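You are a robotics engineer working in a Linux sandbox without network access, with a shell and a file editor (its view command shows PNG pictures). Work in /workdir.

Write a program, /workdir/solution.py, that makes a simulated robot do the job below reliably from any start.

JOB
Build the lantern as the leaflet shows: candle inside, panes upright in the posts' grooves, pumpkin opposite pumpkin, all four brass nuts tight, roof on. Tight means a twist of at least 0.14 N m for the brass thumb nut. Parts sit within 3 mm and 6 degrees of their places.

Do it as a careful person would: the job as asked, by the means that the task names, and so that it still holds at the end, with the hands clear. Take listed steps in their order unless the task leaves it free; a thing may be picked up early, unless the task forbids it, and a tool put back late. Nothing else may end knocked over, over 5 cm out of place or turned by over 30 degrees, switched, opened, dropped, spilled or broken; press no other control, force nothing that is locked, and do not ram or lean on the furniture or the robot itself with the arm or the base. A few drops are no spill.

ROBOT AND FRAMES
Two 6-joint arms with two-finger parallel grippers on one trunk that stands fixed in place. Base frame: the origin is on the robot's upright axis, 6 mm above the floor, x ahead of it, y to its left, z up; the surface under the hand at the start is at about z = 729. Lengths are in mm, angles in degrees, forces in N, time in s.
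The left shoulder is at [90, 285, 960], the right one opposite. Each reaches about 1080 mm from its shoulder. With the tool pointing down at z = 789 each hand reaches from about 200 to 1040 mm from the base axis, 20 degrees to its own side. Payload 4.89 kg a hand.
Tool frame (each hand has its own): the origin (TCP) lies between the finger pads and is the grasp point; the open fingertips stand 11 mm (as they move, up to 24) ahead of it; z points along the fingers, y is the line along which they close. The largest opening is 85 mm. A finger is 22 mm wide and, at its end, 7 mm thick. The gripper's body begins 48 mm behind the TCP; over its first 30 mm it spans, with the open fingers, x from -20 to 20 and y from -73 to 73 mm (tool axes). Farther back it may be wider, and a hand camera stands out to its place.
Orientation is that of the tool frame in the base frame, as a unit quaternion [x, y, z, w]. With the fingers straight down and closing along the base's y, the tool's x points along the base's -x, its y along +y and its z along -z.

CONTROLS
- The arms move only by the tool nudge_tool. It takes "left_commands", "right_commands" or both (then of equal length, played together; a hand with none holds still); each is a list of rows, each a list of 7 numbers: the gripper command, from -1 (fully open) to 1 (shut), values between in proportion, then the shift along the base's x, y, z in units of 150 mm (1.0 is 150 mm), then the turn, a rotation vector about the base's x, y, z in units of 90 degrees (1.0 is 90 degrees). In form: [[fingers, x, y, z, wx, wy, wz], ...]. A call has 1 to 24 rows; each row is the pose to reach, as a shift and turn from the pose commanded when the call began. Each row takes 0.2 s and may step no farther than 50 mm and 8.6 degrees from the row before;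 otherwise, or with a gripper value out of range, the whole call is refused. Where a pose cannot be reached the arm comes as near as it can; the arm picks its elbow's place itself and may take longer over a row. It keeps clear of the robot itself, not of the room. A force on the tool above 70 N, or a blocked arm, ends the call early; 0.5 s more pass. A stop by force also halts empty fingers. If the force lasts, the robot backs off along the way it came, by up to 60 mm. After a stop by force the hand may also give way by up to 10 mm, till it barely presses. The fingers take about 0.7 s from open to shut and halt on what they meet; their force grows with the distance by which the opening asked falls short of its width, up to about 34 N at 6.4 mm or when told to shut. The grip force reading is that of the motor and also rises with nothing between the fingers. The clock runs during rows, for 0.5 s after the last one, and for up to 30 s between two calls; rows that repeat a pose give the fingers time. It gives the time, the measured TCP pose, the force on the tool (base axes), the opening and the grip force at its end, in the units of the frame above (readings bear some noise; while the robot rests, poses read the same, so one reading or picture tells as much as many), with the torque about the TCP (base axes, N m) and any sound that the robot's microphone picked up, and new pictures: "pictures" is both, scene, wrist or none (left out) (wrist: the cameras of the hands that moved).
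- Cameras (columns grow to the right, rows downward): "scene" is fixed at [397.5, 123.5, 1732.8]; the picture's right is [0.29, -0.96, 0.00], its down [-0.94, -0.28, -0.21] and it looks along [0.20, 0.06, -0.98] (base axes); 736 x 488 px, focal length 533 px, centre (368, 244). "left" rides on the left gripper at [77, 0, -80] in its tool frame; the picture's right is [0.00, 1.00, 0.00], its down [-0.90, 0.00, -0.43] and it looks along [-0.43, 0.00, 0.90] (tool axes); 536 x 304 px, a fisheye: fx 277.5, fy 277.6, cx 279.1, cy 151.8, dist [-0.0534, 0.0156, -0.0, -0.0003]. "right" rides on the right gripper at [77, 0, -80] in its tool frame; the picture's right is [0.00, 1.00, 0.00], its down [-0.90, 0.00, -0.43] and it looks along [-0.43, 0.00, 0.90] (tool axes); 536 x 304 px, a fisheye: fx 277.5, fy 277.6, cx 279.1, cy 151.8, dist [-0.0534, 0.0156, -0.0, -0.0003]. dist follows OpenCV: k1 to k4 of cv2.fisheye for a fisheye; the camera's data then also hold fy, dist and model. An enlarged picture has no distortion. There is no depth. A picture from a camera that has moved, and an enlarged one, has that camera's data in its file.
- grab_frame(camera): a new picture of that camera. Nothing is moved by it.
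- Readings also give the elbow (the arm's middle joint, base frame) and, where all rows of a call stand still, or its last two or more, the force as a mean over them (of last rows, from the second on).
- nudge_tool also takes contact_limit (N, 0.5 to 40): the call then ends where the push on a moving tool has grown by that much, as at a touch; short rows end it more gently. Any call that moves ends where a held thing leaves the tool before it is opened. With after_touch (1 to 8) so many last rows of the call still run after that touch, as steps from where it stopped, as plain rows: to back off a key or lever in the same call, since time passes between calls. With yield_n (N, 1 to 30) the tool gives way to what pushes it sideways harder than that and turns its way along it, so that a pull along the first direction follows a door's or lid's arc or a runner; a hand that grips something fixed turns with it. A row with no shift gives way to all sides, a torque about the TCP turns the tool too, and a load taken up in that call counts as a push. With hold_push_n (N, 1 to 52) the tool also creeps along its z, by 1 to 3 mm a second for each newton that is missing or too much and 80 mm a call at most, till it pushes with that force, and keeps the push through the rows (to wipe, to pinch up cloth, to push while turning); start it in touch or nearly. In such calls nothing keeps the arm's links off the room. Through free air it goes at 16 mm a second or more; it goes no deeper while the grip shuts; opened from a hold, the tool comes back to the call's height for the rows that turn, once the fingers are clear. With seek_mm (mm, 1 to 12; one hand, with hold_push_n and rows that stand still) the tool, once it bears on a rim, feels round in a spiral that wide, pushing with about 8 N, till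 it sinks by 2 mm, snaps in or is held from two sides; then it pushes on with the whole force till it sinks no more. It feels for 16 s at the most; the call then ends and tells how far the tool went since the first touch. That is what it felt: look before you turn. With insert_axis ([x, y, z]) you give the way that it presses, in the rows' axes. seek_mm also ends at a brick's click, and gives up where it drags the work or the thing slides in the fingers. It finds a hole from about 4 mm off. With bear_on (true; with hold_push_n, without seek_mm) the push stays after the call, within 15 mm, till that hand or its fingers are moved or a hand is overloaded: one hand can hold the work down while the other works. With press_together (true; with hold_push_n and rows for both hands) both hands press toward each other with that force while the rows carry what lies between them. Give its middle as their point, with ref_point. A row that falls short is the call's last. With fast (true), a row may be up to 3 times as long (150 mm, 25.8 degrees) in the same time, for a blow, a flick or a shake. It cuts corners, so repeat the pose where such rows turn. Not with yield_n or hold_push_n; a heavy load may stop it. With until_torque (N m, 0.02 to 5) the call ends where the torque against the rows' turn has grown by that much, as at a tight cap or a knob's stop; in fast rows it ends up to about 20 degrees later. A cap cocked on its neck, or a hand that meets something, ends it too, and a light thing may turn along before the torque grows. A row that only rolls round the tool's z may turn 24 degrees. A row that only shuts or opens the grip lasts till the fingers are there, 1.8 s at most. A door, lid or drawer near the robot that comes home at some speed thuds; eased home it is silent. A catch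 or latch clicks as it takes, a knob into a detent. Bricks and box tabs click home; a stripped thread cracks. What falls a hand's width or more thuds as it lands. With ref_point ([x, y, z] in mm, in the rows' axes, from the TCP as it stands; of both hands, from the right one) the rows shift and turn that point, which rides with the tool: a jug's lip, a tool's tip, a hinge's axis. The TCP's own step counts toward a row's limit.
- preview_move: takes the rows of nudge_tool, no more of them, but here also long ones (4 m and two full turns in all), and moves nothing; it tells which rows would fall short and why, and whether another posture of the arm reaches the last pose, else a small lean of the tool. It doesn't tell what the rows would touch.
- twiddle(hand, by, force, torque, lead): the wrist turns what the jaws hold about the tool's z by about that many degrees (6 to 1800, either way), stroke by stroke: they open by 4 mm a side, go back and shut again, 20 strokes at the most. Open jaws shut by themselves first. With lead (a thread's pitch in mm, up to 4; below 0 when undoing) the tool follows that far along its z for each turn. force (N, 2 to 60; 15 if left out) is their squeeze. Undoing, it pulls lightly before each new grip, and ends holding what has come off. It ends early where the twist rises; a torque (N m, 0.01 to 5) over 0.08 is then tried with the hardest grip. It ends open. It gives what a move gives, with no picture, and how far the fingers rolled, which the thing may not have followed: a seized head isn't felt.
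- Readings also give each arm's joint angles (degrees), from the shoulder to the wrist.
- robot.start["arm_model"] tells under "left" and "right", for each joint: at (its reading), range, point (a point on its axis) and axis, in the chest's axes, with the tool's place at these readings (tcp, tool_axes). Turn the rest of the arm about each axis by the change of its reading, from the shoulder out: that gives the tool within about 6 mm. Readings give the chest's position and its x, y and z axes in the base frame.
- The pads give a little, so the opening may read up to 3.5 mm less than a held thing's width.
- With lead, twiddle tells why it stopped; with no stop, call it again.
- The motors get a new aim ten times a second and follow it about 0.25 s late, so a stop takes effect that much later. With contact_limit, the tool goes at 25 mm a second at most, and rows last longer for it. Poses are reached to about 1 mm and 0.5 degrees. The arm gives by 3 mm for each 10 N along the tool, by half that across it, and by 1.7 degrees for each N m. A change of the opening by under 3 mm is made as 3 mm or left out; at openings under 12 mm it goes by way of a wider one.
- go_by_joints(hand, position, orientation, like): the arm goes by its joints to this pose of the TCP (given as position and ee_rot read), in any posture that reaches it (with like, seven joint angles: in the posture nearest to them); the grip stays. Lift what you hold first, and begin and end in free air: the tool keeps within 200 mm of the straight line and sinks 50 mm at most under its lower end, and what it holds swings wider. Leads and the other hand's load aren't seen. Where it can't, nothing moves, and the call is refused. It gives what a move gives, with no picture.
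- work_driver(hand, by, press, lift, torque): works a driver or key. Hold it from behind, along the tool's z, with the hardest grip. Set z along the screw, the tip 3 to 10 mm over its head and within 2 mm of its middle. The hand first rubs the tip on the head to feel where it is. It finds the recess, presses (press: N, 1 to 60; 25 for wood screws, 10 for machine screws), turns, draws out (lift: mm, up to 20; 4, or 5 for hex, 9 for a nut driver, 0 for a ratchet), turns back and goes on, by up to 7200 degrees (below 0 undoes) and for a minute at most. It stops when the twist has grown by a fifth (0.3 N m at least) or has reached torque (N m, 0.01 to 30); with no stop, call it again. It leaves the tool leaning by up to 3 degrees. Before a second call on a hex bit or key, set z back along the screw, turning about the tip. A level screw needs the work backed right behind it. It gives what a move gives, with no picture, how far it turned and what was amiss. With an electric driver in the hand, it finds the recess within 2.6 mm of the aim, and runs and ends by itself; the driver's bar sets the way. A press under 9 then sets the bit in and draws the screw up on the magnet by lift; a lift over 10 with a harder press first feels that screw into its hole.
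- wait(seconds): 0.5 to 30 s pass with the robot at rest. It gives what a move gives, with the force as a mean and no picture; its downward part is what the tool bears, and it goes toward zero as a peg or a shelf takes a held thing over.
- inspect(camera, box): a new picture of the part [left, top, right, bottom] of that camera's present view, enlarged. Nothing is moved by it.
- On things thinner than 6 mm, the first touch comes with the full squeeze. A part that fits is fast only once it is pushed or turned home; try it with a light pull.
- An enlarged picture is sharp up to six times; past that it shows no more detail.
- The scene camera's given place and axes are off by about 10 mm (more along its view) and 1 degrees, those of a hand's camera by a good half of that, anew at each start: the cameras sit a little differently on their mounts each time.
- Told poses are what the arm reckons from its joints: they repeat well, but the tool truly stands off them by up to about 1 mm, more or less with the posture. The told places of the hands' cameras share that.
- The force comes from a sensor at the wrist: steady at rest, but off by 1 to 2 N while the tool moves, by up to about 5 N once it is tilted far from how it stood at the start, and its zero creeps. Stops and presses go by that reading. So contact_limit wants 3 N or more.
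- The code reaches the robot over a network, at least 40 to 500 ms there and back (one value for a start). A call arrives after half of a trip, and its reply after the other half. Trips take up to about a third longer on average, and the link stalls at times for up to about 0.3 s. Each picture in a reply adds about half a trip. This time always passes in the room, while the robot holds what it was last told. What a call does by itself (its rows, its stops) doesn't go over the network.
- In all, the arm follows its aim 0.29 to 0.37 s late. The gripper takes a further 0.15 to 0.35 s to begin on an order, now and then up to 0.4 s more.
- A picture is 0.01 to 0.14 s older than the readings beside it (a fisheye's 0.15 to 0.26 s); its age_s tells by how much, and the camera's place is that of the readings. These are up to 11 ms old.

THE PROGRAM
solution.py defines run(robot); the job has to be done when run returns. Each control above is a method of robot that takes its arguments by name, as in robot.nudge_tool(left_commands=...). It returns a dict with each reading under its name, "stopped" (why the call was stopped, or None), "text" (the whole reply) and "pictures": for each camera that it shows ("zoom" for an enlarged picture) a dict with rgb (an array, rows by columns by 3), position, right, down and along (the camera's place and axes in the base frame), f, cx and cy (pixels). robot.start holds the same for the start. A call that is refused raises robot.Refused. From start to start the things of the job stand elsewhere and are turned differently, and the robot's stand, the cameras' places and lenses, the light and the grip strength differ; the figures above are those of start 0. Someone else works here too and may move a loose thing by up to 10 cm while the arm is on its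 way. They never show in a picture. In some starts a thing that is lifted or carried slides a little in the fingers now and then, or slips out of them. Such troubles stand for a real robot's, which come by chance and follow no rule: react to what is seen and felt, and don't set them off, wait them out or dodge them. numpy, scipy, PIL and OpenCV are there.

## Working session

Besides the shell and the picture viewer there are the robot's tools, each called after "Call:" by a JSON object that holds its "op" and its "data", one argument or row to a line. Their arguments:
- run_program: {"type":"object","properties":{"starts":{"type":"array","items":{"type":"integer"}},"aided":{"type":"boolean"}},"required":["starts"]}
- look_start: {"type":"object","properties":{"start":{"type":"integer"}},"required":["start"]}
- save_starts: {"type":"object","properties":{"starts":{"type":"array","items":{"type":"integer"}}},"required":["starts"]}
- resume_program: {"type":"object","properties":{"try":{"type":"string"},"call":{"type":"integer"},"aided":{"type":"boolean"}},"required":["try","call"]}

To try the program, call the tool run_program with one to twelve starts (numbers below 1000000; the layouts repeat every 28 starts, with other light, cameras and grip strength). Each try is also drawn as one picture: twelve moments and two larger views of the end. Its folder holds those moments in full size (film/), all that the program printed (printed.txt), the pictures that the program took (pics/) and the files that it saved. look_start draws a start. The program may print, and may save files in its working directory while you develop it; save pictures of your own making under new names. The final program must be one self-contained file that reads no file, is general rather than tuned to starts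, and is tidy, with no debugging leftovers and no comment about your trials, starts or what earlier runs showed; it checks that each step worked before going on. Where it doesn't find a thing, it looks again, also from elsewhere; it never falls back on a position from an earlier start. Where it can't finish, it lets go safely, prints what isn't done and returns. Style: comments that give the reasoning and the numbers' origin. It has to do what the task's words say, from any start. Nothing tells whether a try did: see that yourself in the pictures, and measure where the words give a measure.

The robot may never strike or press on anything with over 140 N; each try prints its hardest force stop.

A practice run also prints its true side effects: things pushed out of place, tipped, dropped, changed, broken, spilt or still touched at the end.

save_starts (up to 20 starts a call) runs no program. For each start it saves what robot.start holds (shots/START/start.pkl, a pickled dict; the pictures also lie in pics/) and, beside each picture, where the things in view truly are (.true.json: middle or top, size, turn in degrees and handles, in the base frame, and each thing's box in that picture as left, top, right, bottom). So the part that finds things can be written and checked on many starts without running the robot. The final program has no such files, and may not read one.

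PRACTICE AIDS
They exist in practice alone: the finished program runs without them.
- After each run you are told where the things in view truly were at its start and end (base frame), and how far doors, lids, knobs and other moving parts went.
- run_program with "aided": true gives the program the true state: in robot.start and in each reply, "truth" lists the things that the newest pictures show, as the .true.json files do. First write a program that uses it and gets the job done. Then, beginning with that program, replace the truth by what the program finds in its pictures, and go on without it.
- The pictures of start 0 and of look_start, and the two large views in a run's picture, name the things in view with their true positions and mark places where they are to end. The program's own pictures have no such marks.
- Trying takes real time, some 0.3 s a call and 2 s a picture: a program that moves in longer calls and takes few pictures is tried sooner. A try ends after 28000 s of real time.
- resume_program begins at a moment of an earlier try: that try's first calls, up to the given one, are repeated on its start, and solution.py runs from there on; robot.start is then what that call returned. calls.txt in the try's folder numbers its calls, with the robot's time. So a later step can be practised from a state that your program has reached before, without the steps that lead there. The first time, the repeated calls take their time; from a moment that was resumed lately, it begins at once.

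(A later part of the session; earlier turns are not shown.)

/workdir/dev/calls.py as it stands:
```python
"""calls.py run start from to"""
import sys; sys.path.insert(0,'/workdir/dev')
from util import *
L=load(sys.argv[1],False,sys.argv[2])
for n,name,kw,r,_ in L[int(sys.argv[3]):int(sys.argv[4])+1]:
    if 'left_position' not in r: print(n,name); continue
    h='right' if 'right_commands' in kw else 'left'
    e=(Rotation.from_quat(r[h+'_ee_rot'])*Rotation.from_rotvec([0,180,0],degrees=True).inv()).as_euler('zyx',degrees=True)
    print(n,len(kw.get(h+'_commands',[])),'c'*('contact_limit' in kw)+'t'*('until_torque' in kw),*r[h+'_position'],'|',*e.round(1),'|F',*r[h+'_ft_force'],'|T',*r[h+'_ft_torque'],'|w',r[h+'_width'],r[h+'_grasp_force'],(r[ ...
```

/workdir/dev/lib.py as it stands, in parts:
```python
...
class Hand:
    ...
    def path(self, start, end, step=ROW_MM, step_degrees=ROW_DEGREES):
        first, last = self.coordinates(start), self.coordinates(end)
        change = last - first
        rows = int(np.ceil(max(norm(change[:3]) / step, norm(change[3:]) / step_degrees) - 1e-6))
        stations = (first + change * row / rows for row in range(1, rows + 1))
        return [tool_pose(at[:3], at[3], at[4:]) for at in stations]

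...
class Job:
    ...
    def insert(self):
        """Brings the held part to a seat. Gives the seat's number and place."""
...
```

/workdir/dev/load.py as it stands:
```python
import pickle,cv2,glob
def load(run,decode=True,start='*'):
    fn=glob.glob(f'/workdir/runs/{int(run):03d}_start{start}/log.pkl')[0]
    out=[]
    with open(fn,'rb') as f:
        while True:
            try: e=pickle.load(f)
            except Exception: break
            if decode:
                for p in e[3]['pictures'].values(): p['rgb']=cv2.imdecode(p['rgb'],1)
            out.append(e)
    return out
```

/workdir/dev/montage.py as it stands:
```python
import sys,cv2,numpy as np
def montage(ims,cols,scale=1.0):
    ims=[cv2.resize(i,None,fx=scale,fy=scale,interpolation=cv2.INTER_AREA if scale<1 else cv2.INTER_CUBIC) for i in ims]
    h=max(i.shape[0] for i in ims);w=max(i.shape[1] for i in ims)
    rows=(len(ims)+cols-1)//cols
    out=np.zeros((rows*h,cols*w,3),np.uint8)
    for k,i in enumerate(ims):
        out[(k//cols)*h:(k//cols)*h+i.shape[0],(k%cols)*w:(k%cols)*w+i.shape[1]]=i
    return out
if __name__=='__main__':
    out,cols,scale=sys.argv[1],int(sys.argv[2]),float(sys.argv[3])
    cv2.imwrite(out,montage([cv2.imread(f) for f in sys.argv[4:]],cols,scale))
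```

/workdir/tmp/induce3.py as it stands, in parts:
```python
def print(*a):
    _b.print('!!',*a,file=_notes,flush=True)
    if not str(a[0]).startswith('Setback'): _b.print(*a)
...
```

Call:
{"op": "run_program", "data": {
  "starts": [78,79,80,81,82,83,84,85,86,87,88,89],
  "aided": true
}}

```text
start 78: the program ran to its end; ended at 1135 s after 563 calls; force stops 0; side effects: none; picture: runs/027_start78/film.png
truly, at the start (base frame, mm): lantern base middle [567.0, 238.0, 796.0], turned 14.0 degrees; grooved post middle [560.0, 469.0, 779.0], turned -83.0 degrees; grooved post middle [518.0, 566.0, 779.0], turned 14.0 degrees; grooved post middle [682.0, 514.0, 779.0], turned -70.0 degrees; grooved post middle [691.0, 473.0, 779.0], turned -155.0 degrees; pumpkin pane middle [571.0, 386.0, 783.0], turned -84.0 degrees; leaf pane middle [527.0, 382.0, 783.0], turned -84.0 degrees; pumpkin pane middle [615.0, 391.0, 783.0], turned -84.0 degrees; leaf pane middle [659.0, 395.0, 783.0], turned -84.0 degrees; battery candle middle [749.0, 109.0, 765.0], turned -150.0 degrees; lantern frame middle [450.0, 28.0, 739.0], turned -32.0 degrees; lantern roof middle [658.0, 96.0, 755.0], turned 76.0 degrees; brass thumb nut middle [614.0, -23.0, 744.0], turned 70.0 degrees; brass thumb nut middle [564.0, -131.0, 744.0], turned 11.0 degrees; brass thumb nut middle [679.0, -118.0, 744.0], turned -117.0 degrees; brass thumb nut middle [661.0, 3.0, 744.0], turned 130.0 degrees
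truly, at the end (base frame, mm): lantern base middle [570.0, 238.0, 796.0], turned 13.0 degrees; grooved post middle [522.0, 269.0, 794.0], turned -77.0 degrees; grooved post middle [540.0, 190.0, 794.0], turned 13.0 degrees; grooved post middle [600.0, 286.0, 794.0], turned -166.0 degrees; grooved post middle [618.0, 209.0, 794.0], turned 103.0 degrees; pumpkin pane middle [561.0, 278.0, 795.0], turned 12.0 degrees; leaf pane middle [531.0, 230.0, 795.0], turned -77.0 degrees; pumpkin pane middle [578.0, 200.0, 795.0], turned 13.0 degrees; leaf pane middle [609.0, 247.0, 795.0], turned -77.0 degrees; battery candle middle [569.0, 239.0, 782.0], turned -141.0 degrees; lantern frame middle [570.0, 238.0, 844.0], turned 13.0 degrees; lantern roof middle [571.0, 238.0, 863.0], turned 103.0 degrees; brass thumb nut middle [618.0, 208.0, 858.0], turned 72.0 degrees; brass thumb nut middle [600.0, 286.0, 858.0], turned 71.0 degrees; brass thumb nut middle [540.0, 190.0, 858.0], turned -109.0 degrees; brass thumb nut middle [522.0, 268.0, 858.0], turned 116.0 degrees
The lantern is built.

start 79: the program ran to its end; ended at 1588 s after 691 calls; force stops 0; side effects: none; picture: runs/027_start79/film.png
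truly, at the start (base frame, mm): lantern base middle [690.0, 241.0, 790.0], turned 103.0 degrees; grooved post middle [501.0, 424.0, 772.0], turned -62.0 degrees; grooved post middle [481.0, 522.0, 772.0], turned 24.0 degrees; grooved post middle [656.0, 506.0, 772.0], turned -95.0 degrees; grooved post middle [801.0, 552.0, 772.0], turned -149.0 degrees; pumpkin pane middle [617.0, 393.0, 776.0], turned -96.0 degrees; leaf pane middle [573.0, 397.0, 776.0], turned -96.0 degrees; pumpkin pane middle [661.0, 388.0, 776.0], turned -96.0 degrees; leaf pane middle [704.0, 384.0, 776.0], turned -96.0 degrees; battery candle middle [737.0, 72.0, 758.0], turned 177.0 degrees; lantern frame middle [636.0, 26.0, 732.0], turned 175.0 degrees; lantern roof middle [473.0, -7.0, 748.0], turned 43.0 degrees; brass thumb nut middle [569.0, 225.0, 737.0], turned -122.0 degrees; brass thumb nut middle [809.0, 23.0, 737.0], turned -107.0 degrees; brass thumb nut middle [498.0, 195.0, 737.0], turned -126.0 degrees; brass thumb nut middle [821.0, -102.0, 737.0], turned -98.0 degrees
truly, at the end (base frame, mm): lantern base middle [688.0, 240.0, 790.0], turned 101.0 degrees; grooved post middle [735.0, 208.0, 787.0], turned 101.0 degrees; grooved post middle [656.0, 193.0, 787.0], turned 11.0 degrees; grooved post middle [641.0, 272.0, 787.0], turned -79.0 degrees; grooved post middle [720.0, 287.0, 787.0], turned -169.0 degrees; pumpkin pane middle [695.0, 200.0, 788.0], turned -169.0 degrees; leaf pane middle [727.0, 247.0, 788.0], turned 101.0 degrees; pumpkin pane middle [680.0, 279.0, 788.0], turned -170.0 degrees; leaf pane middle [648.0, 232.0, 788.0], turned 101.0 degrees; battery candle middle [687.0, 240.0, 775.0], turned -172.0 degrees; lantern frame middle [687.0, 239.0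, 837.0], turned -169.0 degrees; lantern roof middle [687.0, 239.0, 856.0], turned 11.0 degrees; brass thumb nut middle [735.0, 208.0, 851.0], turned -110.0 degrees; brass thumb nut middle [720.0, 287.0, 851.0], turned -157.0 degrees; brass thumb nut middle [657.0, 193.0, 851.0], turned -113.0 degrees; brass thumb nut middle [642.0, 271.0, 851.0], turned -65.0 degrees
The lantern is built.

start 80: the program ran to its end; ended at 66 s after 44 calls; force stops 1, the hardest at 151 N; side effects: none; picture: runs/027_start80/film.png
truly, at the start (base frame, mm): lantern base middle [443.0, -1047.0, 788.0], turned -5.0 degrees; grooved post middle [691.0, -1081.0, 770.0], turned -171.0 degrees; grooved post middle [763.0, -1069.0, 770.0], turned -76.0 degrees; grooved post middle [568.0, -1217.0, 770.0], turned -157.0 degrees; grooved post middle [695.0, -1178.0, 770.0], turned 75.0 degrees; pumpkin pane middle [575.0, -1057.0, 774.0], turned 171.0 degrees; leaf pane middle [582.0, -1014.0, 774.0], turned 171.0 degrees; pumpkin pane middle [567.0, -1100.0, 774.0], turned 171.0 degrees; leaf pane middle [560.0, -1144.0, 774.0], turned 171.0 degrees; battery candle middle [236.0, -1136.0, 756.0], turned 4.0 degrees; lantern frame middle [229.0, -960.0, 730.0], turned 173.0 degrees; lantern roof middle [43.0, -913.0, 746.0], turned 165.0 degrees; brass thumb nut middle [59.0, -1186.0, 735.0], turned 69.0 degrees; brass thumb nut middle [106.0, -931.0, 735.0], turned -28.0 degrees; brass thumb nut middle [113.0, -1111.0, 735.0], turned 26.0 degrees; brass thumb nut middle [448.0, -1193.0, 735.0], turned -102.0 degrees
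truly, at the end (base frame, mm): lantern base middle [443.0, -1047.0, 788.0], turned -5.0 degrees; grooved post middle [691.0, -1081.0, 770.0], turned -171.0 degrees; grooved post middle [763.0, -1069.0, 770.0], turned -76.0 degrees; grooved post middle [568.0, -1217.0, 770.0], turned -157.0 degrees; grooved post middle [695.0, -1178.0, 770.0], turned 75.0 degrees; pumpkin pane middle [575.0, -1057.0, 774.0], turned 171.0 degrees; leaf pane middle [582.0, -1014.0, 774.0], turned 171.0 degrees; pumpkin pane middle [567.0, -1100.0, 774.0], turned 171.0 degrees; leaf pane middle [560.0, -1144.0, 774.0], turned 171.0 degrees; battery candle middle [236.0, -1136.0, 756.0], turned 4.0 degrees; lantern frame middle [229.0, -960.0, 730.0], turned 173.0 degrees; lantern roof middle [43.0, -913.0, 746.0], turned 165.0 degrees; brass thumb nut middle [59.0, -1186.0, 735.0], turned 69.0 degrees; brass thumb nut middle [106.0, -931.0, 735.0], turned -28.0 degrees; brass thumb nut middle [113.0, -1111.0, 735.0], turned 26.0 degrees; brass thumb nut middle [448.0, -1193.0, 735.0], turned -102.0 degrees
Setback: the left hand did not arrive: the arm fell short.
Setback: the left hand did not arrive: the arm fell short.
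Setback: the left hand did not arrive: stopped in row 5 (left hand): the force on the tool passed its limit at 151 N (the readings are from after the 
Not done: 1 x candle not fitted, 4 x post not fitted, 2 x pumpkin pane not fitted, 2 x leaf pane not fitted, 1 x frame not fitted, 4 x nut not fitted,

start 81: the program ran to its end; ended at 1519 s after 685 calls; force stops 0; side effects: none; picture: runs/027_start81/film.png
truly, at the start (base frame, mm): lantern base middle [587.0, 190.0, 802.0], turned -51.0 degrees; grooved post middle [557.0, 476.0, 785.0], turned -83.0 degrees; grooved post middle [498.0, 528.0, 785.0], turned -16.0 degrees; grooved post middle [753.0, 521.0, 785.0], turned -99.0 degrees; grooved post middle [742.0, 565.0, 785.0], turned 168.0 degrees; pumpkin pane middle [626.0, 370.0, 789.0], turned -90.0 degrees; leaf pane middle [582.0, 370.0, 789.0], turned -90.0 degrees; pumpkin pane middle [670.0, 370.0, 789.0], turned -90.0 degrees; leaf pane middle [714.0, 370.0, 789.0], turned -90.0 degrees; battery candle middle [554.0, -183.0, 771.0], turned -7.0 degrees; lantern frame middle [528.0, -48.0, 745.0], turned 82.0 degrees; lantern roof middle [739.0, 219.0, 761.0], turned 22.0 degrees; brass thumb nut middle [651.0, -118.0, 750.0], turned -97.0 degrees; brass thumb nut middle [629.0, 37.0, 750.0], turned 9.0 degrees; brass thumb nut middle [679.0, -54.0, 750.0], turned 104.0 degrees; brass thumb nut middle [750.0, -35.0, 750.0], turned 81.0 degrees
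truly, at the end (base frame, mm): lantern base middle [587.0, 190.0, 802.0], turned -54.0 degrees; grooved post middle [531.0, 199.0, 800.0], turned -54.0 degrees; grooved post middle [578.0, 134.0, 800.0], turned 36.0 degrees; grooved post middle [596.0, 246.0, 800.0], turned -144.0 degrees; grooved post middle [643.0, 181.0, 800.0], turned 126.0 degrees; pumpkin pane middle [564.0, 222.0, 801.0], turned -144.0 degrees; leaf pane middle [554.0, 167.0, 801.0], turned 126.0 degrees; pumpkin pane middle [611.0, 157.0, 801.0], turned -144.0 degrees; leaf pane middle [619.0, 214.0, 801.0], turned 126.0 degrees; lantern frame middle [587.0, 190.0, 850.0], turned 126.0 degrees; lantern roof middle [587.0, 190.0, 869.0], turned 126.0 degrees; brass thumb nut middle [578.0, 134.0, 864.0], turned -130.0 degrees; brass thumb nut middle [532.0, 199.0, 864.0], turned 8.0 degrees; brass thumb nut middle [596.0, 245.0, 864.0], turned 97.0 degrees; brass thumb nut middle [643.0, 181.0, 864.0], turned 53.0 degrees
Setback: the roof is not as it was seen.
The lantern is built.

start 82: the program ran to its end; ended at 1458 s after 729 calls; force stops 0; side effects: none; picture: runs/027_start82/film.png
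truly, at the start (base frame, mm): lantern base middle [616.0, 119.0, 799.0], turned -64.0 degrees; grooved post middle [488.0, 402.0, 782.0], turned -60.0 degrees; grooved post middle [534.0, 374.0, 782.0], turned 34.0 degrees; grooved post middle [580.0, 395.0, 782.0], turned -111.0 degrees; grooved post middle [658.0, 492.0, 782.0], turned -151.0 degrees; pumpkin pane middle [662.0, 312.0, 786.0], turned -89.0 degrees; leaf pane middle [618.0, 311.0, 786.0], turned -89.0 degrees; pumpkin pane middle [706.0, 312.0, 786.0], turned -89.0 degrees; leaf pane middle [750.0, 312.0, 786.0], turned -89.0 degrees; battery candle middle [633.0, -24.0, 767.0], turned -63.0 degrees; lantern frame middle [469.0, -59.0, 742.0], turned -148.0 degrees; lantern roof middle [534.0, -185.0, 757.0], turned 78.0 degrees; brass thumb nut middle [748.0, -84.0, 746.0], turned -176.0 degrees; brass thumb nut middle [718.0, -13.0, 746.0], turned -80.0 degrees; brass thumb nut middle [698.0, 229.0, 746.0], turned -54.0 degrees; brass thumb nut middle [645.0, -124.0, 746.0], turned 65.0 degrees
truly, at the end (base frame, mm): lantern base middle [615.0, 120.0, 799.0], turned -69.0 degrees; grooved post middle [592.0, 68.0, 796.0], turned 21.0 degrees; grooved post middle [564.0, 143.0, 796.0], turned -68.0 degrees; grooved post middle [638.0, 172.0, 796.0], turned -159.0 degrees; grooved post middle [667.0, 97.0, 796.0], turned 112.0 degrees; pumpkin pane middle [601.0, 158.0, 797.0], turned 21.0 degrees; leaf pane middle [578.0, 106.0, 797.0], turned -69.0 degrees; pumpkin pane middle [629.0, 83.0, 797.0], turned 21.0 degrees; leaf pane middle [652.0, 134.0, 797.0], turned -69.0 degrees; battery candle middle [614.0, 120.0, 785.0], turned -40.0 degrees; lantern frame middle [616.0, 121.0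, 846.0], turned -159.0 degrees; lantern roof middle [616.0, 121.0, 866.0], turned 111.0 degrees; brass thumb nut middle [592.0, 68.0, 861.0], turned 171.0 degrees; brass thumb nut middle [638.0, 172.0, 861.0], turned -56.0 degrees; brass thumb nut middle [564.0, 143.0, 861.0], turned 34.0 degrees; brass thumb nut middle [667.0, 97.0, 861.0], turned 35.0 degrees
Setback: the frame is not as it was seen.
The lantern is built.

start 83: the program ran to its end; ended at 1312 s after 625 calls; force stops 0; side effects: none; picture: runs/027_start83/film.png
truly, at the start (base frame, mm): lantern base middle [521.0, 76.0, 797.0], turned 30.0 degrees; grooved post middle [583.0, 372.0, 780.0], turned -75.0 degrees; grooved post middle [467.0, 420.0, 780.0], turned 1.0 degrees; grooved post middle [595.0, 329.0, 780.0], turned -85.0 degrees; grooved post middle [536.0, 439.0, 780.0], turned -150.0 degrees; pumpkin pane middle [609.0, 229.0, 784.0], turned -95.0 degrees; leaf pane middle [565.0, 233.0, 784.0], turned -95.0 degrees; pumpkin pane middle [652.0, 225.0, 784.0], turned -95.0 degrees; leaf pane middle [696.0, 221.0, 784.0], turned -95.0 degrees; battery candle middle [489.0, -197.0, 766.0], turned 24.0 degrees; lantern frame middle [808.0, -212.0, 740.0], turned 141.0 degrees; lantern roof middle [509.0, -73.0, 756.0], turned 122.0 degrees; brass thumb nut middle [580.0, -88.0, 745.0], turned 4.0 degrees; brass thumb nut middle [630.0, -34.0, 745.0], turned 30.0 degrees; brass thumb nut middle [655.0, -158.0, 745.0], turned 3.0 degrees; brass thumb nut middle [659.0, 63.0, 745.0], turned -80.0 degrees
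truly, at the end (base frame, mm): lantern base middle [523.0, 77.0, 797.0], turned 27.0 degrees; grooved post middle [469.0, 95.0, 795.0], turned -63.0 degrees; grooved post middle [506.0, 23.0, 795.0], turned 27.0 degrees; grooved post middle [577.0, 60.0, 795.0], turned 118.0 degrees; grooved post middle [541.0, 131.0, 795.0], turned -153.0 degrees; pumpkin pane middle [505.0, 113.0, 796.0], turned -153.0 degrees; leaf pane middle [558.0, 96.0, 796.0], turned 117.0 degrees; pumpkin pane middle [542.0, 41.0, 796.0], turned -153.0 degrees; leaf pane middle [488.0, 60.0, 796.0], turned 117.0 degrees; battery candle middle [524.0, 77.0, 783.0], turned 47.0 degrees; lantern frame middle [524.0, 77.0, 845.0], turned 117.0 degrees; lantern roof middle [523.0, 77.0, 864.0], turned 117.0 degrees; brass thumb nut middle [577.0, 60.0, 859.0], turned -4.0 degrees; brass thumb nut middle [470.0, 95.0, 859.0], turned -1.0 degrees; brass thumb nut middle [506.0, 23.0, 859.0], turned -2.0 degrees; brass thumb nut middle [541.0, 131.0, 859.0], turned -46.0 degrees
Setback: the frame is not as it was seen.
The lantern is built.

start 84: the program ran to its end; ended at 1327 s after 670 calls; force stops 0; side effects: none; picture: runs/027_start84/film.png
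truly, at the start (base frame, mm): lantern base middle [554.0, 93.0, 800.0], turned -45.0 degrees; grooved post middle [491.0, 405.0, 783.0], turned -82.0 degrees; grooved post middle [585.0, 523.0, 783.0], turned 22.0 degrees; grooved post middle [757.0, 448.0, 783.0], turned -89.0 degrees; grooved post middle [706.0, 506.0, 783.0], turned 177.0 degrees; pumpkin pane middle [579.0, 304.0, 787.0], turned -127.0 degrees; leaf pane middle [544.0, 330.0, 787.0], turned -127.0 degrees; pumpkin pane middle [614.0, 277.0, 787.0], turned -127.0 degrees; leaf pane middle [649.0, 250.0, 787.0], turned -127.0 degrees; battery candle middle [694.0, 26.0, 769.0], turned 180.0 degrees; lantern frame middle [621.0, -90.0, 743.0], turned -6.0 degrees; lantern roof middle [736.0, -44.0, 759.0], turned 88.0 degrees; brass thumb nut middle [706.0, 145.0, 748.0], turned -146.0 degrees; brass thumb nut middle [369.0, -21.0, 748.0], turned -86.0 degrees; brass thumb nut middle [570.0, -184.0, 748.0], turned 92.0 degrees; brass thumb nut middle [755.0, 85.0, 748.0], turned -169.0 degrees
truly, at the end (base frame, mm): lantern base middle [553.0, 94.0, 800.0], turned -47.0 degrees; grooved post middle [551.0, 37.0, 798.0], turned 43.0 degrees; grooved post middle [496.0, 96.0, 798.0], turned -48.0 degrees; grooved post middle [555.0, 150.0, 798.0], turned -138.0 degrees; grooved post middle [609.0, 92.0, 798.0], turned 132.0 degrees; pumpkin pane middle [523.0, 67.0, 799.0], turned 133.0 degrees; leaf pane middle [580.0, 65.0, 799.0], turned -137.0 degrees; leaf pane middle [526.0, 122.0, 799.0], turned -137.0 degrees; battery candle middle [552.0, 94.0, 786.0], turned 69.0 degrees; lantern frame middle [553.0, 93.0, 848.0], turned 43.0 degrees; lantern roof middle [553.0, 93.0, 867.0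], turned 133.0 degrees; brass thumb nut middle [609.0, 91.0, 862.0], turned -121.0 degrees; brass thumb nut middle [550.0, 37.0, 862.0], turned -80.0 degrees; brass thumb nut middle [555.0, 150.0, 862.0], turned 56.0 degrees; brass thumb nut middle [496.0, 96.0, 862.0], turned 103.0 degrees; tail feather middle [581.0, -456.0, 791.0], turned -89.0 degrees
Setback: the left hand did not arrive: stopped in row 4 (left hand): the held thing left the tool; the commanded pose is now the measured one.
Setback: the nut is not as it was seen.
The lantern is built.

start 85: the program ran to its end; ended at 1757 s after 820 calls; force stops 0; side effects: none; picture: runs/027_start85/film.png
truly, at the start (base frame, mm): lantern base middle [654.0, 109.0, 791.0], turned -89.0 degrees; grooved post middle [487.0, 408.0, 773.0], turned -109.0 degrees; grooved post middle [493.0, 462.0, 773.0], turned -27.0 degrees; grooved post middle [593.0, 405.0, 773.0], turned -60.0 degrees; grooved post middle [531.0, 404.0, 773.0], turned 155.0 degrees; pumpkin pane middle [628.0, 285.0, 777.0], turned -112.0 degrees; leaf pane middle [587.0, 301.0, 777.0], turned -112.0 degrees; pumpkin pane middle [669.0, 268.0, 777.0], turned -112.0 degrees; leaf pane middle [709.0, 252.0, 777.0], turned -112.0 degrees; battery candle middle [575.0, -216.0, 759.0], turned -77.0 degrees; lantern frame middle [577.0, -71.0, 733.0], turned 103.0 degrees; lantern roof middle [442.0, 69.0, 749.0], turned 138.0 degrees; brass thumb nut middle [516.0, -192.0, 738.0], turned -168.0 degrees; brass thumb nut middle [547.0, 26.0, 738.0], turned 85.0 degrees; brass thumb nut middle [729.0, 19.0, 738.0], turned -99.0 degrees; brass thumb nut middle [709.0, -85.0, 738.0], turned 62.0 degrees
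truly, at the end (base frame, mm): lantern base middle [654.0, 108.0, 791.0], turned -92.0 degrees; grooved post middle [693.0, 67.0, 788.0], turned 87.0 degrees; grooved post middle [613.0, 69.0, 788.0], turned -2.0 degrees; grooved post middle [615.0, 150.0, 788.0], turned -92.0 degrees; grooved post middle [695.0, 147.0, 788.0], turned 177.0 degrees; pumpkin pane middle [653.0, 68.0, 789.0], turned 178.0 degrees; leaf pane middle [614.0, 110.0, 789.0], turned 88.0 degrees; pumpkin pane middle [655.0, 149.0, 789.0], turned 178.0 degrees; lantern frame middle [654.0, 109.0, 838.0], turned 88.0 degrees; lantern roof middle [654.0, 109.0, 857.0], turned 178.0 degrees; brass thumb nut middle [613.0, 69.0, 852.0], turned -169.0 degrees; brass thumb nut middle [696.0, 146.0, 852.0], turned 11.0 degrees; brass thumb nut middle [693.0, 66.0, 852.0], turned -126.0 degrees; brass thumb nut middle [616.0, 149.0, 852.0], turned 55.0 degrees; tail feather middle [546.0, -484.0, 781.0], turned -90.0 degrees; tail feather middle [546.0, -440.0, 781.0], turned -90.0 degrees
Setback: the candle is not where it was looked for.
Setback: the left hand did not arrive: stopped in row 15 (left hand): the held thing left the tool; the commanded pose is now the measured one.
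The lantern is built.

start 86: the program ran to its end; ended at 1303 s after 685 calls; force stops 0; side effects: none; picture: runs/027_start86/film.png
truly, at the start (base frame, mm): lantern base middle [564.0, 176.0, 807.0], turned 41.0 degrees; grooved post middle [504.0, 438.0, 789.0], turned -85.0 degrees; grooved post middle [486.0, 522.0, 789.0], turned -22.0 degrees; grooved post middle [600.0, 483.0, 789.0], turned -94.0 degrees; grooved post middle [658.0, 554.0, 789.0], turned -152.0 degrees; pumpkin pane middle [525.0, 330.0, 793.0], turned -82.0 degrees; leaf pane middle [481.0, 324.0, 793.0], turned -82.0 degrees; pumpkin pane middle [568.0, 337.0, 793.0], turned -82.0 degrees; leaf pane middle [612.0, 343.0, 793.0], turned -82.0 degrees; battery candle middle [478.0, -54.0, 775.0], turned 45.0 degrees; lantern frame middle [612.0, -51.0, 749.0], turned -75.0 degrees; lantern roof middle [702.0, 160.0, 765.0], turned 30.0 degrees; brass thumb nut middle [656.0, 63.0, 754.0], turned 38.0 degrees; brass thumb nut middle [403.0, 90.0, 754.0], turned -16.0 degrees; brass thumb nut middle [741.0, 52.0, 754.0], turned 45.0 degrees; brass thumb nut middle [399.0, -112.0, 754.0], turned -103.0 degrees
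truly, at the end (base frame, mm): lantern base middle [564.0, 178.0, 807.0], turned 42.0 degrees; grooved post middle [566.0, 234.0, 804.0], turned -137.0 degrees; grooved post middle [562.0, 121.0, 804.0], turned 42.0 degrees; grooved post middle [508.0, 180.0, 804.0], turned -47.0 degrees; grooved post middle [620.0, 175.0, 804.0], turned 132.0 degrees; pumpkin pane middle [591.0, 147.0, 805.0], turned 43.0 degrees; leaf pane middle [535.0, 151.0, 805.0], turned -48.0 degrees; pumpkin pane middle [537.0, 207.0, 805.0], turned 42.0 degrees; leaf pane middle [593.0, 205.0, 805.0], turned -48.0 degrees; lantern frame middle [564.0, 177.0, 854.0], turned -48.0 degrees; lantern roof middle [564.0, 177.0, 873.0], turned -47.0 degrees; brass thumb nut middle [507.0, 180.0, 868.0], turned 8.0 degrees; brass thumb nut middle [561.0, 121.0, 868.0], turned -39.0 degrees; brass thumb nut middle [567.0, 234.0, 868.0], turned 9.0 degrees; brass thumb nut middle [620.0, 175.0, 868.0], turned -126.0 degrees; tail feather middle [589.0, -429.0, 797.0], turned -88.0 degrees
Setback: the left hand did not arrive: stopped in row 3 (left hand): the held thing left the tool; the commanded pose is now the measured one.
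The lantern is built.

start 87: the program ran to its end; ended at 1697 s after 901 calls; force stops 0; side effects: none; picture: runs/027_start87/film.png
truly, at the start (base frame, mm): lantern base middle [644.0, 253.0, 803.0], turned -15.0 degrees; grooved post middle [528.0, 541.0, 786.0], turned -55.0 degrees; grooved post middle [460.0, 476.0, 786.0], turned 11.0 degrees; grooved post middle [605.0, 526.0, 786.0], turned -49.0 degrees; grooved post middle [657.0, 524.0, 786.0], turned 143.0 degrees; pumpkin pane middle [609.0, 412.0, 790.0], turned -96.0 degrees; leaf pane middle [565.0, 416.0, 790.0], turned -96.0 degrees; pumpkin pane middle [653.0, 407.0, 790.0], turned -96.0 degrees; leaf pane middle [696.0, 403.0, 790.0], turned -96.0 degrees; battery candle middle [827.0, -60.0, 771.0], turned 35.0 degrees; lantern frame middle [618.0, 42.0, 746.0], turned -93.0 degrees; lantern roof middle [744.0, 96.0, 761.0], turned 142.0 degrees; brass thumb nut middle [760.0, -25.0, 750.0], turned 26.0 degrees; brass thumb nut middle [646.0, -54.0, 750.0], turned 53.0 degrees; brass thumb nut middle [660.0, 145.0, 750.0], turned -93.0 degrees; brass thumb nut middle [484.0, -3.0, 750.0], turned -68.0 degrees
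truly, at the end (base frame, mm): lantern base middle [646.0, 251.0, 803.0], turned -18.0 degrees; grooved post middle [621.0, 301.0, 800.0], turned -109.0 degrees; grooved post middle [595.0, 225.0, 800.0], turned -19.0 degrees; grooved post middle [671.0, 200.0, 800.0], turned 72.0 degrees; grooved post middle [696.0, 276.0, 800.0], turned 162.0 degrees; pumpkin pane middle [659.0, 288.0, 801.0], turned 160.0 degrees; leaf pane middle [608.0, 262.0, 801.0], turned -109.0 degrees; pumpkin pane middle [633.0, 213.0, 801.0], turned 161.0 degrees; leaf pane middle [684.0, 237.0, 801.0], turned -109.0 degrees; lantern frame middle [646.0, 251.0, 850.0], turned -108.0 degrees; lantern roof middle [646.0, 250.0, 870.0], turned 162.0 degrees; brass thumb nut middle [696.0, 276.0, 865.0], turned -1.0 degrees; brass thumb nut middle [595.0, 225.0, 865.0], turned 44.0 degrees; brass thumb nut middle [671.0, 200.0, 865.0], turned 177.0 degrees; brass thumb nut middle [620.0, 301.0, 865.0], turned -2.0 degrees; pane holder middle [632.0, 409.0, 752.0], turned -96.0 degrees
Setback: the nut is not as it was seen.
Setback: the left hand did not arrive: stopped in row 4 (left hand): the held thing left the tool; the commanded pose is now the measured one.
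The lantern is built.

start 88: the program ran to its end; ended at 1316 s after 593 calls; force stops 0; side effects: none; picture: runs/027_start88/film.png
truly, at the start (base frame, mm): lantern base middle [615.0, 242.0, 799.0], turned -85.0 degrees; grooved post middle [655.0, 412.0, 782.0], turned -101.0 degrees; grooved post middle [500.0, 482.0, 782.0], turned 47.0 degrees; grooved post middle [720.0, 509.0, 782.0], turned -47.0 degrees; grooved post middle [659.0, 516.0, 782.0], turned -178.0 degrees; pumpkin pane middle [503.0, 402.0, 786.0], turned -89.0 degrees; leaf pane middle [459.0, 401.0, 786.0], turned -89.0 degrees; pumpkin pane middle [547.0, 403.0, 786.0], turned -89.0 degrees; leaf pane middle [591.0, 403.0, 786.0], turned -89.0 degrees; battery candle middle [624.0, 115.0, 767.0], turned 17.0 degrees; lantern frame middle [461.0, 162.0, 742.0], turned -74.0 degrees; lantern roof middle [580.0, 29.0, 757.0], turned 56.0 degrees; brass thumb nut middle [662.0, -2.0, 746.0], turned -120.0 degrees; brass thumb nut middle [458.0, 39.0, 746.0], turned -15.0 degrees; brass thumb nut middle [724.0, -92.0, 746.0], turned -67.0 degrees; brass thumb nut middle [466.0, -41.0, 746.0], turned 42.0 degrees
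truly, at the end (base frame, mm): lantern base middle [613.0, 241.0, 799.0], turned -87.0 degrees; grooved post middle [571.0, 279.0, 796.0], turned -87.0 degrees; grooved post middle [655.0, 203.0, 796.0], turned 92.0 degrees; grooved post middle [575.0, 199.0, 796.0], turned 3.0 degrees; grooved post middle [651.0, 283.0, 796.0], turned -178.0 degrees; pumpkin pane middle [611.0, 281.0, 797.0], turned 2.0 degrees; leaf pane middle [653.0, 243.0, 797.0], turned -87.0 degrees; pumpkin pane middle [614.0, 202.0, 797.0], turned 2.0 degrees; leaf pane middle [573.0, 240.0, 797.0], turned -87.0 degrees; battery candle middle [613.0, 242.0, 785.0], turned 27.0 degrees; lantern frame middle [613.0, 242.0, 846.0], turned -88.0 degrees; lantern roof middle [614.0, 242.0, 866.0], turned 92.0 degrees; brass thumb nut middle [575.0, 199.0, 861.0], turned -118.0 degrees; brass thumb nut middle [655.0, 203.0, 861.0], turned -28.0 degrees; brass thumb nut middle [572.0, 279.0, 861.0], turned -27.0 degrees; brass thumb nut middle [652.0, 283.0, 861.0], turned 16.0 degrees
The lantern is built.

start 89: the program ran to its end; ended at 1245 s after 614 calls; force stops 0; side effects: none; picture: runs/027_start89/film.png
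truly, at the start (base frame, mm): lantern base middle [659.0, 117.0, 806.0], turned -2.0 degrees; grooved post middle [461.0, 225.0, 789.0], turned -115.0 degrees; grooved post middle [505.0, 314.0, 789.0], turned 28.0 degrees; grooved post middle [553.0, 383.0, 789.0], turned -61.0 degrees; grooved post middle [716.0, 398.0, 789.0], turned 135.0 degrees; pumpkin pane middle [616.0, 283.0, 793.0], turned -93.0 degrees; leaf pane middle [572.0, 285.0, 793.0], turned -93.0 degrees; pumpkin pane middle [660.0, 281.0, 793.0], turned -93.0 degrees; leaf pane middle [704.0, 279.0, 793.0], turned -93.0 degrees; battery candle middle [623.0, -62.0, 774.0], turned -24.0 degrees; lantern frame middle [494.0, -112.0, 749.0], turned -179.0 degrees; lantern roof middle [736.0, 2.0, 764.0], turned 86.0 degrees; brass thumb nut middle [586.0, 1.0, 753.0], turned -86.0 degrees; brass thumb nut middle [459.0, 91.0, 753.0], turned 35.0 degrees; brass thumb nut middle [667.0, -250.0, 753.0], turned 5.0 degrees; brass thumb nut middle [524.0, -205.0, 753.0], turned 0.0 degrees
truly, at the end (base frame, mm): lantern base middle [658.0, 118.0, 806.0], turned -1.0 degrees; grooved post middle [616.0, 79.0, 803.0], turned -2.0 degrees; grooved post middle [697.0, 77.0, 803.0], turned 88.0 degrees; grooved post middle [618.0, 159.0, 803.0], turned -91.0 degrees; grooved post middle [698.0, 157.0, 803.0], turned 178.0 degrees; pumpkin pane middle [658.0, 158.0, 804.0], turned 179.0 degrees; leaf pane middle [698.0, 117.0, 804.0], turned -91.0 degrees; pumpkin pane middle [656.0, 78.0, 804.0], turned 179.0 degrees; leaf pane middle [618.0, 118.0, 804.0], turned -91.0 degrees; battery candle middle [657.0, 118.0, 792.0], turned -30.0 degrees; lantern frame middle [658.0, 118.0, 853.0], turned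 179.0 degrees; lantern roof middle [658.0, 118.0, 873.0], turned 89.0 degrees; brass thumb nut middle [697.0, 77.0, 868.0], turned -118.0 degrees; brass thumb nut middle [618.0, 159.0, 868.0], turned 13.0 degrees; brass thumb nut middle [617.0, 79.0, 868.0], turned 13.0 degrees; brass thumb nut middle [698.0, 157.0, 868.0], turned -32.0 degrees
The lantern is built.
```

View /workdir/runs/027_start80/film.png

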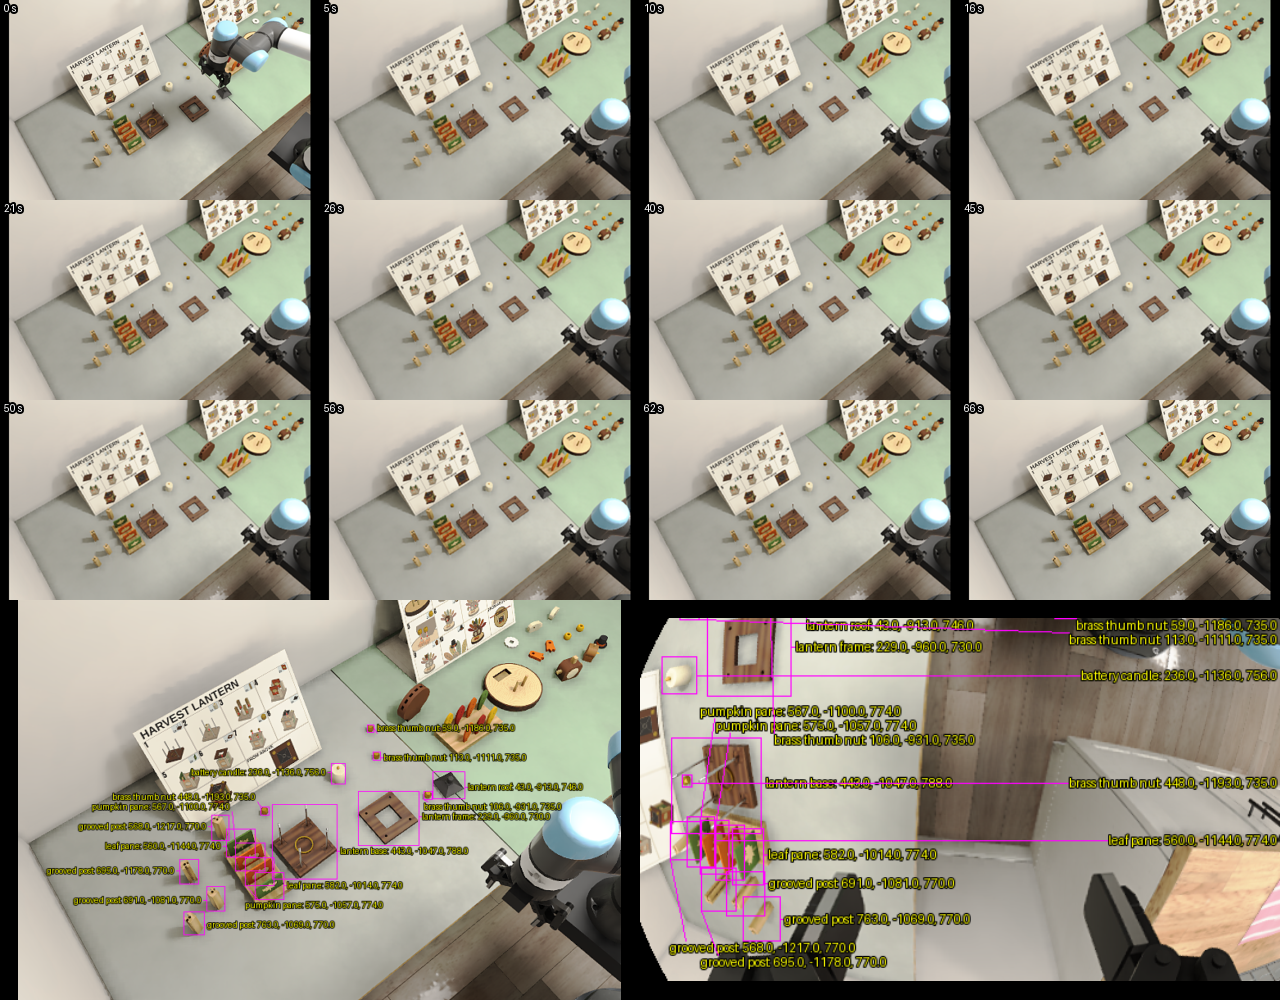

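```bash
cd /workdir && cp -r src tmp/src_027
python3 dev/calls.py 27 80 0 44 j | grep -v grab | cut -c1-200
```

```text
0 0  560.4 -2.0 1074.0 | 0.0 0.0 -0.0 |F 0.0 0.0 0.0 |T 0.0 0.0 0.0 |w 85.2 0.0  28.3 20.8 0.0 75.2 96.1 90.0 28.3
1 8  359.2 -599.1 1099.4 | -0.1 0.0 -0.3 |F -0.4 -0.3 0.5 |T 0.04 -0.07 -0.01 |w 85.2 0.0  -53.4 -23.6 0.0 114.9 91.4 90.2 -53.3
2 6  420.2 -2.2 1020.4 | 0.0 0.0 -0.0 |F 0.7 -0.8 0.0 |T 0.1 0.12 0.0 |w 85.2 0.0  35.6 8.7 0.0 98.8 107.5 90.0 35.5
4 6  419.8 -182.2 1019.3 | 0.0 0.0 -0.0 |F 0.4 0.3 0.0 |T -0.04 0.06 0.01 |w 85.2 0.0  48.1 28.6 0.0 72.0 100.5 90.0 48.1
6 6  427.1 -325.9 1019.8 | 0.0 0.0 -0.0 |F 0.0 -0.2 -0.6 |T 0.04 0.0 0.01 |w 85.2 0.0  54.5 50.9 0.0 34.1 85.0 90.0 54.5
8 3  453.8 -319.9 1020.1 | 0.0 0.0 -0.0 |F 0.0 -0.4 -0.1 |T 0.06 0.01 0.01 |w 85.2 0.0  52.8 52.6 0.0 30.9 83.5 90.0 52.8
10 6  564.6 -240.1 1019.7 | 0.0 0.0 -0.0 |F -0.2 -0.2 -0.3 |T 0.03 -0.03 -0.01 |w 85.2 0.0  43.3 50.8 0.0 34.3 85.2 90.0 43.3
12 3  571.8 -238.7 1019.8 | 0.0 0.0 -0.0 |F -0.1 -0.6 0.0 |T 0.1 0.0 0.0 |w 85.2 0.1  42.9 51.6 0.0 32.8 84.5 90.0 42.9
14 4  580.0 -182.1 1019.8 | 0.0 0.0 -0.0 |F 0.4 -0.9 -0.4 |T 0.12 0.06 0.0 |w 85.2 0.0  39.5 43.4 0.0 47.5 91.0 90.0 39.5
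16 6  580.3 -1.9 1019.9 | 0.0 0.0 -0.0 |F -0.2 -0.5 0.0 |T 0.09 -0.05 0.01 |w 85.2 0.0  27.5 24.1 0.0 78.5 102.7 90.0 27.5
18 6  739.6 -2.1 1020.1 | 0.0 0.0 -0.0 |F 0.7 -0.2 0.1 |T 0.04 0.11 0.03 |w 85.2 0.0  22.2 44.3 0.0 46.0 90.3 90.0 22.2
20 5  711.6 -107.6 1018.5 | 0.7 0.8 -6.7 |F 2.4 23.1 -7.5 |T -4.12 0.48 0.34 |w 85.2 0.0  28.0 49.1 0.0 38.5 90.2 83.8 28.9
21 3  711.6 -107.7 1018.5 | 0.7 0.8 -6.7 |F 2.5 23.0 -7.2 |T -4.08 0.5 0.34 |w 85.2 0.0  28.0 49.1 0.0 38.5 90.2 83.8 28.9
22 9  416.6 -6.9 1021.0 | -0.5 -0.8 6.6 |F 0.4 -0.5 0.1 |T 0.12 0.09 0.01 |w 85.2 0.1  38.7 11.4 0.0 94.8 102.6 95.7 38.4
23 3  416.5 -6.9 1020.9 | -0.5 -0.8 6.6 |F 0.7 -0.5 -0.2 |T 0.11 0.13 0.02 |w 85.2 0.0  38.7 11.4 0.0 94.8 102.6 95.7 38.3
24 3  420.0 -2.4 1021.0 | -0.1 -0.2 -0.1 |F 0.1 -0.3 -0.2 |T 0.06 0.01 0.01 |w 85.2 0.0  35.6 8.7 0.0 98.8 107.6 90.0 35.5
26 6  419.8 -182.5 1020.3 | -0.1 -0.1 -0.0 |F 0.2 -0.2 0.0 |T 0.03 0.01 0.02 |w 85.2 0.0  48.2 28.5 0.0 72.0 100.6 90.1 48.1
28 6  427.1 -325.6 1020.4 | -0.1 -0.1 -0.0 |F 0.0 0.0 0.5 |T 0.01 0.01 -0.01 |w 85.2 0.0  54.5 50.8 0.0 34.3 85.2 90.1 54.4
30 3  453.8 -319.7 1020.4 | -0.1 -0.1 -0.0 |F -0.2 -0.4 -0.7 |T 0.05 -0.02 0.0 |w 85.2 0.1  52.8 52.5 0.0 31.1 83.7 90.1 52.7
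32 6  564.7 -240.1 1020.2 | -0.1 -0.1 -0.0 |F 0.0 -0.3 0.1 |T 0.04 0.0 0.01 |w 85.2 0.1  43.3 50.7 0.0 34.5 85.3 90.1 43.2
34 3  571.5 -239.1 1020.4 | -0.1 -0.1 -0.0 |F -0.4 -0.1 0.0 |T 0.0 -0.05 0.0 |w 85.2 0.0  43.0 51.6 0.0 32.8 84.5 90.1 42.9
36 4  579.6 -182.5 1020.1 | -0.1 -0.2 -0.0 |F -0.3 -0.3 0.1 |T 0.05 -0.02 -0.02 |w 85.2 0.1  39.6 43.4 0.0 47.7 91.2 90.1 39.5
38 6  579.7 -2.3 1020.3 | -0.1 -0.1 -0.0 |F 0.1 -0.3 0.7 |T 0.05 0.01 -0.01 |w 85.2 0.0  27.6 24.0 0.0 78.7 102.8 90.0 27.5
40 6  739.2 -2.0 1020.2 | -0.1 -0.1 -0.0 |F 0.0 -0.2 0.1 |T 0.02 0.01 0.0 |w 85.2 0.0  22.2 44.1 0.0 46.3 90.6 90.0 22.1
42 5  716.4 -86.9 1021.2 | -0.1 -0.1 -0.9 |F -0.4 0.8 -0.1 |T -0.07 -0.07 0.02 |w 85.2 0.0 row 5 : the force on the tool passed its 28.2 49.8 0.0 36.1 86.5 89.3 28.1
43 3  716.0 -86.0 1021.1 | -0.1 -0.1 -0.0 |F 0.0 -0.3 -0.1 |T 0.04 0.02 0.0 |w 85.2 0.1  28.3 50.1 0.0 35.4 85.7 90.0 28.3
44 15  360.2 450.1 1100.9 | -0.1 -0.2 -0.1 |F 0.1 -0.3 0.3 |T 0.08 0.02 0.02 |w 85.2 0.0  -32.3 -31.5 0.0 118.5 87.2 89.8 -32.4
```

Call:
{"op": "save_starts", "data": {
  "starts": [80,108,136,164,192,220,248,276,304,332,90,91,92,93,94,95,96,97,98,99]
}}

```text
shots/80: start.pkl, pics/000_scene.true.json, pics/000_right.true.json, pics/000_left.true.json
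shots/108: start.pkl, pics/000_scene.true.json, pics/000_right.true.json, pics/000_left.true.json
shots/136: start.pkl, pics/000_scene.true.json, pics/000_right.true.json, pics/000_left.true.json
shots/164: start.pkl, pics/000_scene.true.json, pics/000_right.true.json, pics/000_left.true.json
shots/192: start.pkl, pics/000_scene.true.json, pics/000_right.true.json, pics/000_left.true.json
shots/220: start.pkl, pics/000_scene.true.json, pics/000_right.true.json, pics/000_left.true.json
shots/248: start.pkl, pics/000_scene.true.json, pics/000_right.true.json, pics/000_left.true.json
shots/276: start.pkl, pics/000_scene.true.json, pics/000_right.true.json, pics/000_left.true.json
shots/304: start.pkl, pics/000_scene.true.json, pics/000_right.true.json, pics/000_left.true.json
shots/332: start.pkl, pics/000_scene.true.json, pics/000_right.true.json, pics/000_left.true.json
shots/90: start.pkl, pics/000_scene.true.json, pics/000_right.true.json, pics/000_left.true.json
shots/91: start.pkl, pics/000_scene.true.json, pics/000_right.true.json, pics/000_left.true.json
shots/92: start.pkl, pics/000_scene.true.json, pics/000_right.true.json, pics/000_left.true.json
shots/93: start.pkl, pics/000_scene.true.json, pics/000_right.true.json, pics/000_left.true.json
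shots/94: start.pkl, pics/000_scene.true.json, pics/000_right.true.json, pics/000_left.true.json
shots/95: start.pkl, pics/000_scene.true.json, pics/000_right.true.json, pics/000_left.true.json
shots/96: start.pkl, pics/000_scene.true.json, pics/000_right.true.json, pics/000_left.true.json
shots/97: start.pkl, pics/000_scene.true.json, pics/000_right.true.json, pics/000_left.true.json
shots/98: start.pkl, pics/000_scene.true.json, pics/000_right.true.json, pics/000_left.true.json
shots/99: start.pkl, pics/000_scene.true.json, pics/000_right.true.json, pics/000_left.true.json
```

```bash
cd /workdir && cat > tmp/stands.py <<'E'
import sys; sys.path.insert(0,'dev')
from util import *
def info(s):
    st=pickle.load(open(f'shots/{s}/start.pkl','rb')); T={}
    for c in ['scene','left','right']:
        for t in json.load(open(f'shots/{s}/pics/000_{c}.true.json'))['things']: T[t['name']]=t
    b=T.get('lantern base',dict(centre=[0,0,0],yaw=0))
    return np.r_[b['centre'][:2],b['yaw']],np.r_[st['left_position'],st['right_position']]
n=0
for s in sorted(int(d.split('/')[1]) for d in glob.glob('shots/*')):
    if s<28: continue
    n+=1; a,h=info(s); b,h0=info(s%28)
    if abs(a-b).max()>3 or '-a' in sys.argv: print(s,s%28,a.round(),b.round(),h.round(),h0.round())
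print(n)
E
python3 tmp/stands.py
```

```text
80 24 [  443. -1047.    -5.] [749. 478.  85.] [ 560.   -2. 1074.  207. -918. 1034.] [ 385.  521. 1086.  560.   27. 1049.]
108 24 [  443. -1047.    -5.] [749. 478.  85.] [ 473.  -38. 1003.  207. -919. 1008.] [ 385.  521. 1086.  560.   27. 1049.]
136 24 [  443. -1047.    -5.] [749. 478.  85.] [ 467.  -84.  990.  206. -926. 1055.] [ 385.  521. 1086.  560.   27. 1049.]
276 24 [  443. -1047.    -5.] [749. 478.  85.] [ 556.  -70. 1074.  207. -920. 1028.] [ 385.  521. 1086.  560.   27. 1049.]
20
```

Call:
{"op": "save_starts", "data": {
  "starts": [400,401,402,403,404,405,406,407,408,409,410,411,412,413,414,415,417,418,419,420]
}}

```text
shots/400: start.pkl, pics/000_scene.true.json, pics/000_right.true.json, pics/000_left.true.json
shots/401: start.pkl, pics/000_scene.true.json, pics/000_right.true.json, pics/000_left.true.json
shots/402: start.pkl, pics/000_scene.true.json, pics/000_right.true.json, pics/000_left.true.json
shots/403: start.pkl, pics/000_scene.true.json, pics/000_right.true.json, pics/000_left.true.json
shots/404: start.pkl, pics/000_scene.true.json, pics/000_right.true.json, pics/000_left.true.json
shots/405: start.pkl, pics/000_scene.true.json, pics/000_right.true.json, pics/000_left.true.json
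shots/406: start.pkl, pics/000_scene.true.json, pics/000_right.true.json, pics/000_left.true.json
shots/407: start.pkl, pics/000_scene.true.json, pics/000_right.true.json, pics/000_left.true.json
shots/408: start.pkl, pics/000_scene.true.json, pics/000_right.true.json, pics/000_left.true.json
shots/409: start.pkl, pics/000_scene.true.json, pics/000_right.true.json, pics/000_left.true.json
shots/410: start.pkl, pics/000_scene.true.json, pics/000_right.true.json, pics/000_left.true.json
shots/411: start.pkl, pics/000_scene.true.json, pics/000_right.true.json, pics/000_left.true.json
shots/412: start.pkl, pics/000_scene.true.json, pics/000_right.true.json, pics/000_left.true.json
shots/413: start.pkl, pics/000_scene.true.json, pics/000_right.true.json, pics/000_left.true.json
shots/414: start.pkl, pics/000_scene.true.json, pics/000_right.true.json, pics/000_left.true.json
shots/415: start.pkl, pics/000_scene.true.json, pics/000_right.true.json, pics/000_left.true.json
shots/417: start.pkl, pics/000_scene.true.json, pics/000_right.true.json, pics/000_left.true.json
shots/418: start.pkl, pics/000_scene.true.json, pics/000_right.true.json, pics/000_left.true.json
shots/419: start.pkl, pics/000_scene.true.json, pics/000_right.true.json, pics/000_left.true.json
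shots/420: start.pkl, pics/000_scene.true.json, pics/000_right.true.json, pics/000_left.true.json
```

Call:
{"op": "save_starts", "data": {
  "starts": [421,422,423,424,425,426,427,428,429,430,431,432,433,434,435,436,437,438,439,440]
}}

```text
shots/421: start.pkl, pics/000_scene.true.json, pics/000_right.true.json, pics/000_left.true.json
shots/422: start.pkl, pics/000_scene.true.json, pics/000_right.true.json, pics/000_left.true.json
shots/423: start.pkl, pics/000_scene.true.json, pics/000_right.true.json, pics/000_left.true.json
shots/424: start.pkl, pics/000_scene.true.json, pics/000_right.true.json, pics/000_left.true.json
shots/425: start.pkl, pics/000_scene.true.json, pics/000_right.true.json, pics/000_left.true.json
shots/426: start.pkl, pics/000_scene.true.json, pics/000_right.true.json, pics/000_left.true.json
shots/427: start.pkl, pics/000_scene.true.json, pics/000_right.true.json, pics/000_left.true.json
shots/428: start.pkl, pics/000_scene.true.json, pics/000_right.true.json, pics/000_left.true.json
shots/429: start.pkl, pics/000_scene.true.json, pics/000_right.true.json, pics/000_left.true.json
shots/430: start.pkl, pics/000_scene.true.json, pics/000_right.true.json, pics/000_left.true.json
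shots/431: start.pkl, pics/000_scene.true.json, pics/000_right.true.json, pics/000_left.true.json
shots/432: start.pkl, pics/000_scene.true.json, pics/000_right.true.json, pics/000_left.true.json
shots/433: start.pkl, pics/000_scene.true.json, pics/000_right.true.json, pics/000_left.true.json
shots/434: start.pkl, pics/000_scene.true.json, pics/000_right.true.json, pics/000_left.true.json
shots/435: start.pkl, pics/000_scene.true.json, pics/000_right.true.json, pics/000_left.true.json
shots/436: start.pkl, pics/000_scene.true.json, pics/000_right.true.json, pics/000_left.true.json
shots/437: start.pkl, pics/000_scene.true.json, pics/000_right.true.json, pics/000_left.true.json
shots/438: start.pkl, pics/000_scene.true.json, pics/000_right.true.json, pics/000_left.true.json
shots/439: start.pkl, pics/000_scene.true.json, pics/000_right.true.json, pics/000_left.true.json
shots/440: start.pkl, pics/000_scene.true.json, pics/000_right.true.json, pics/000_left.true.json
```

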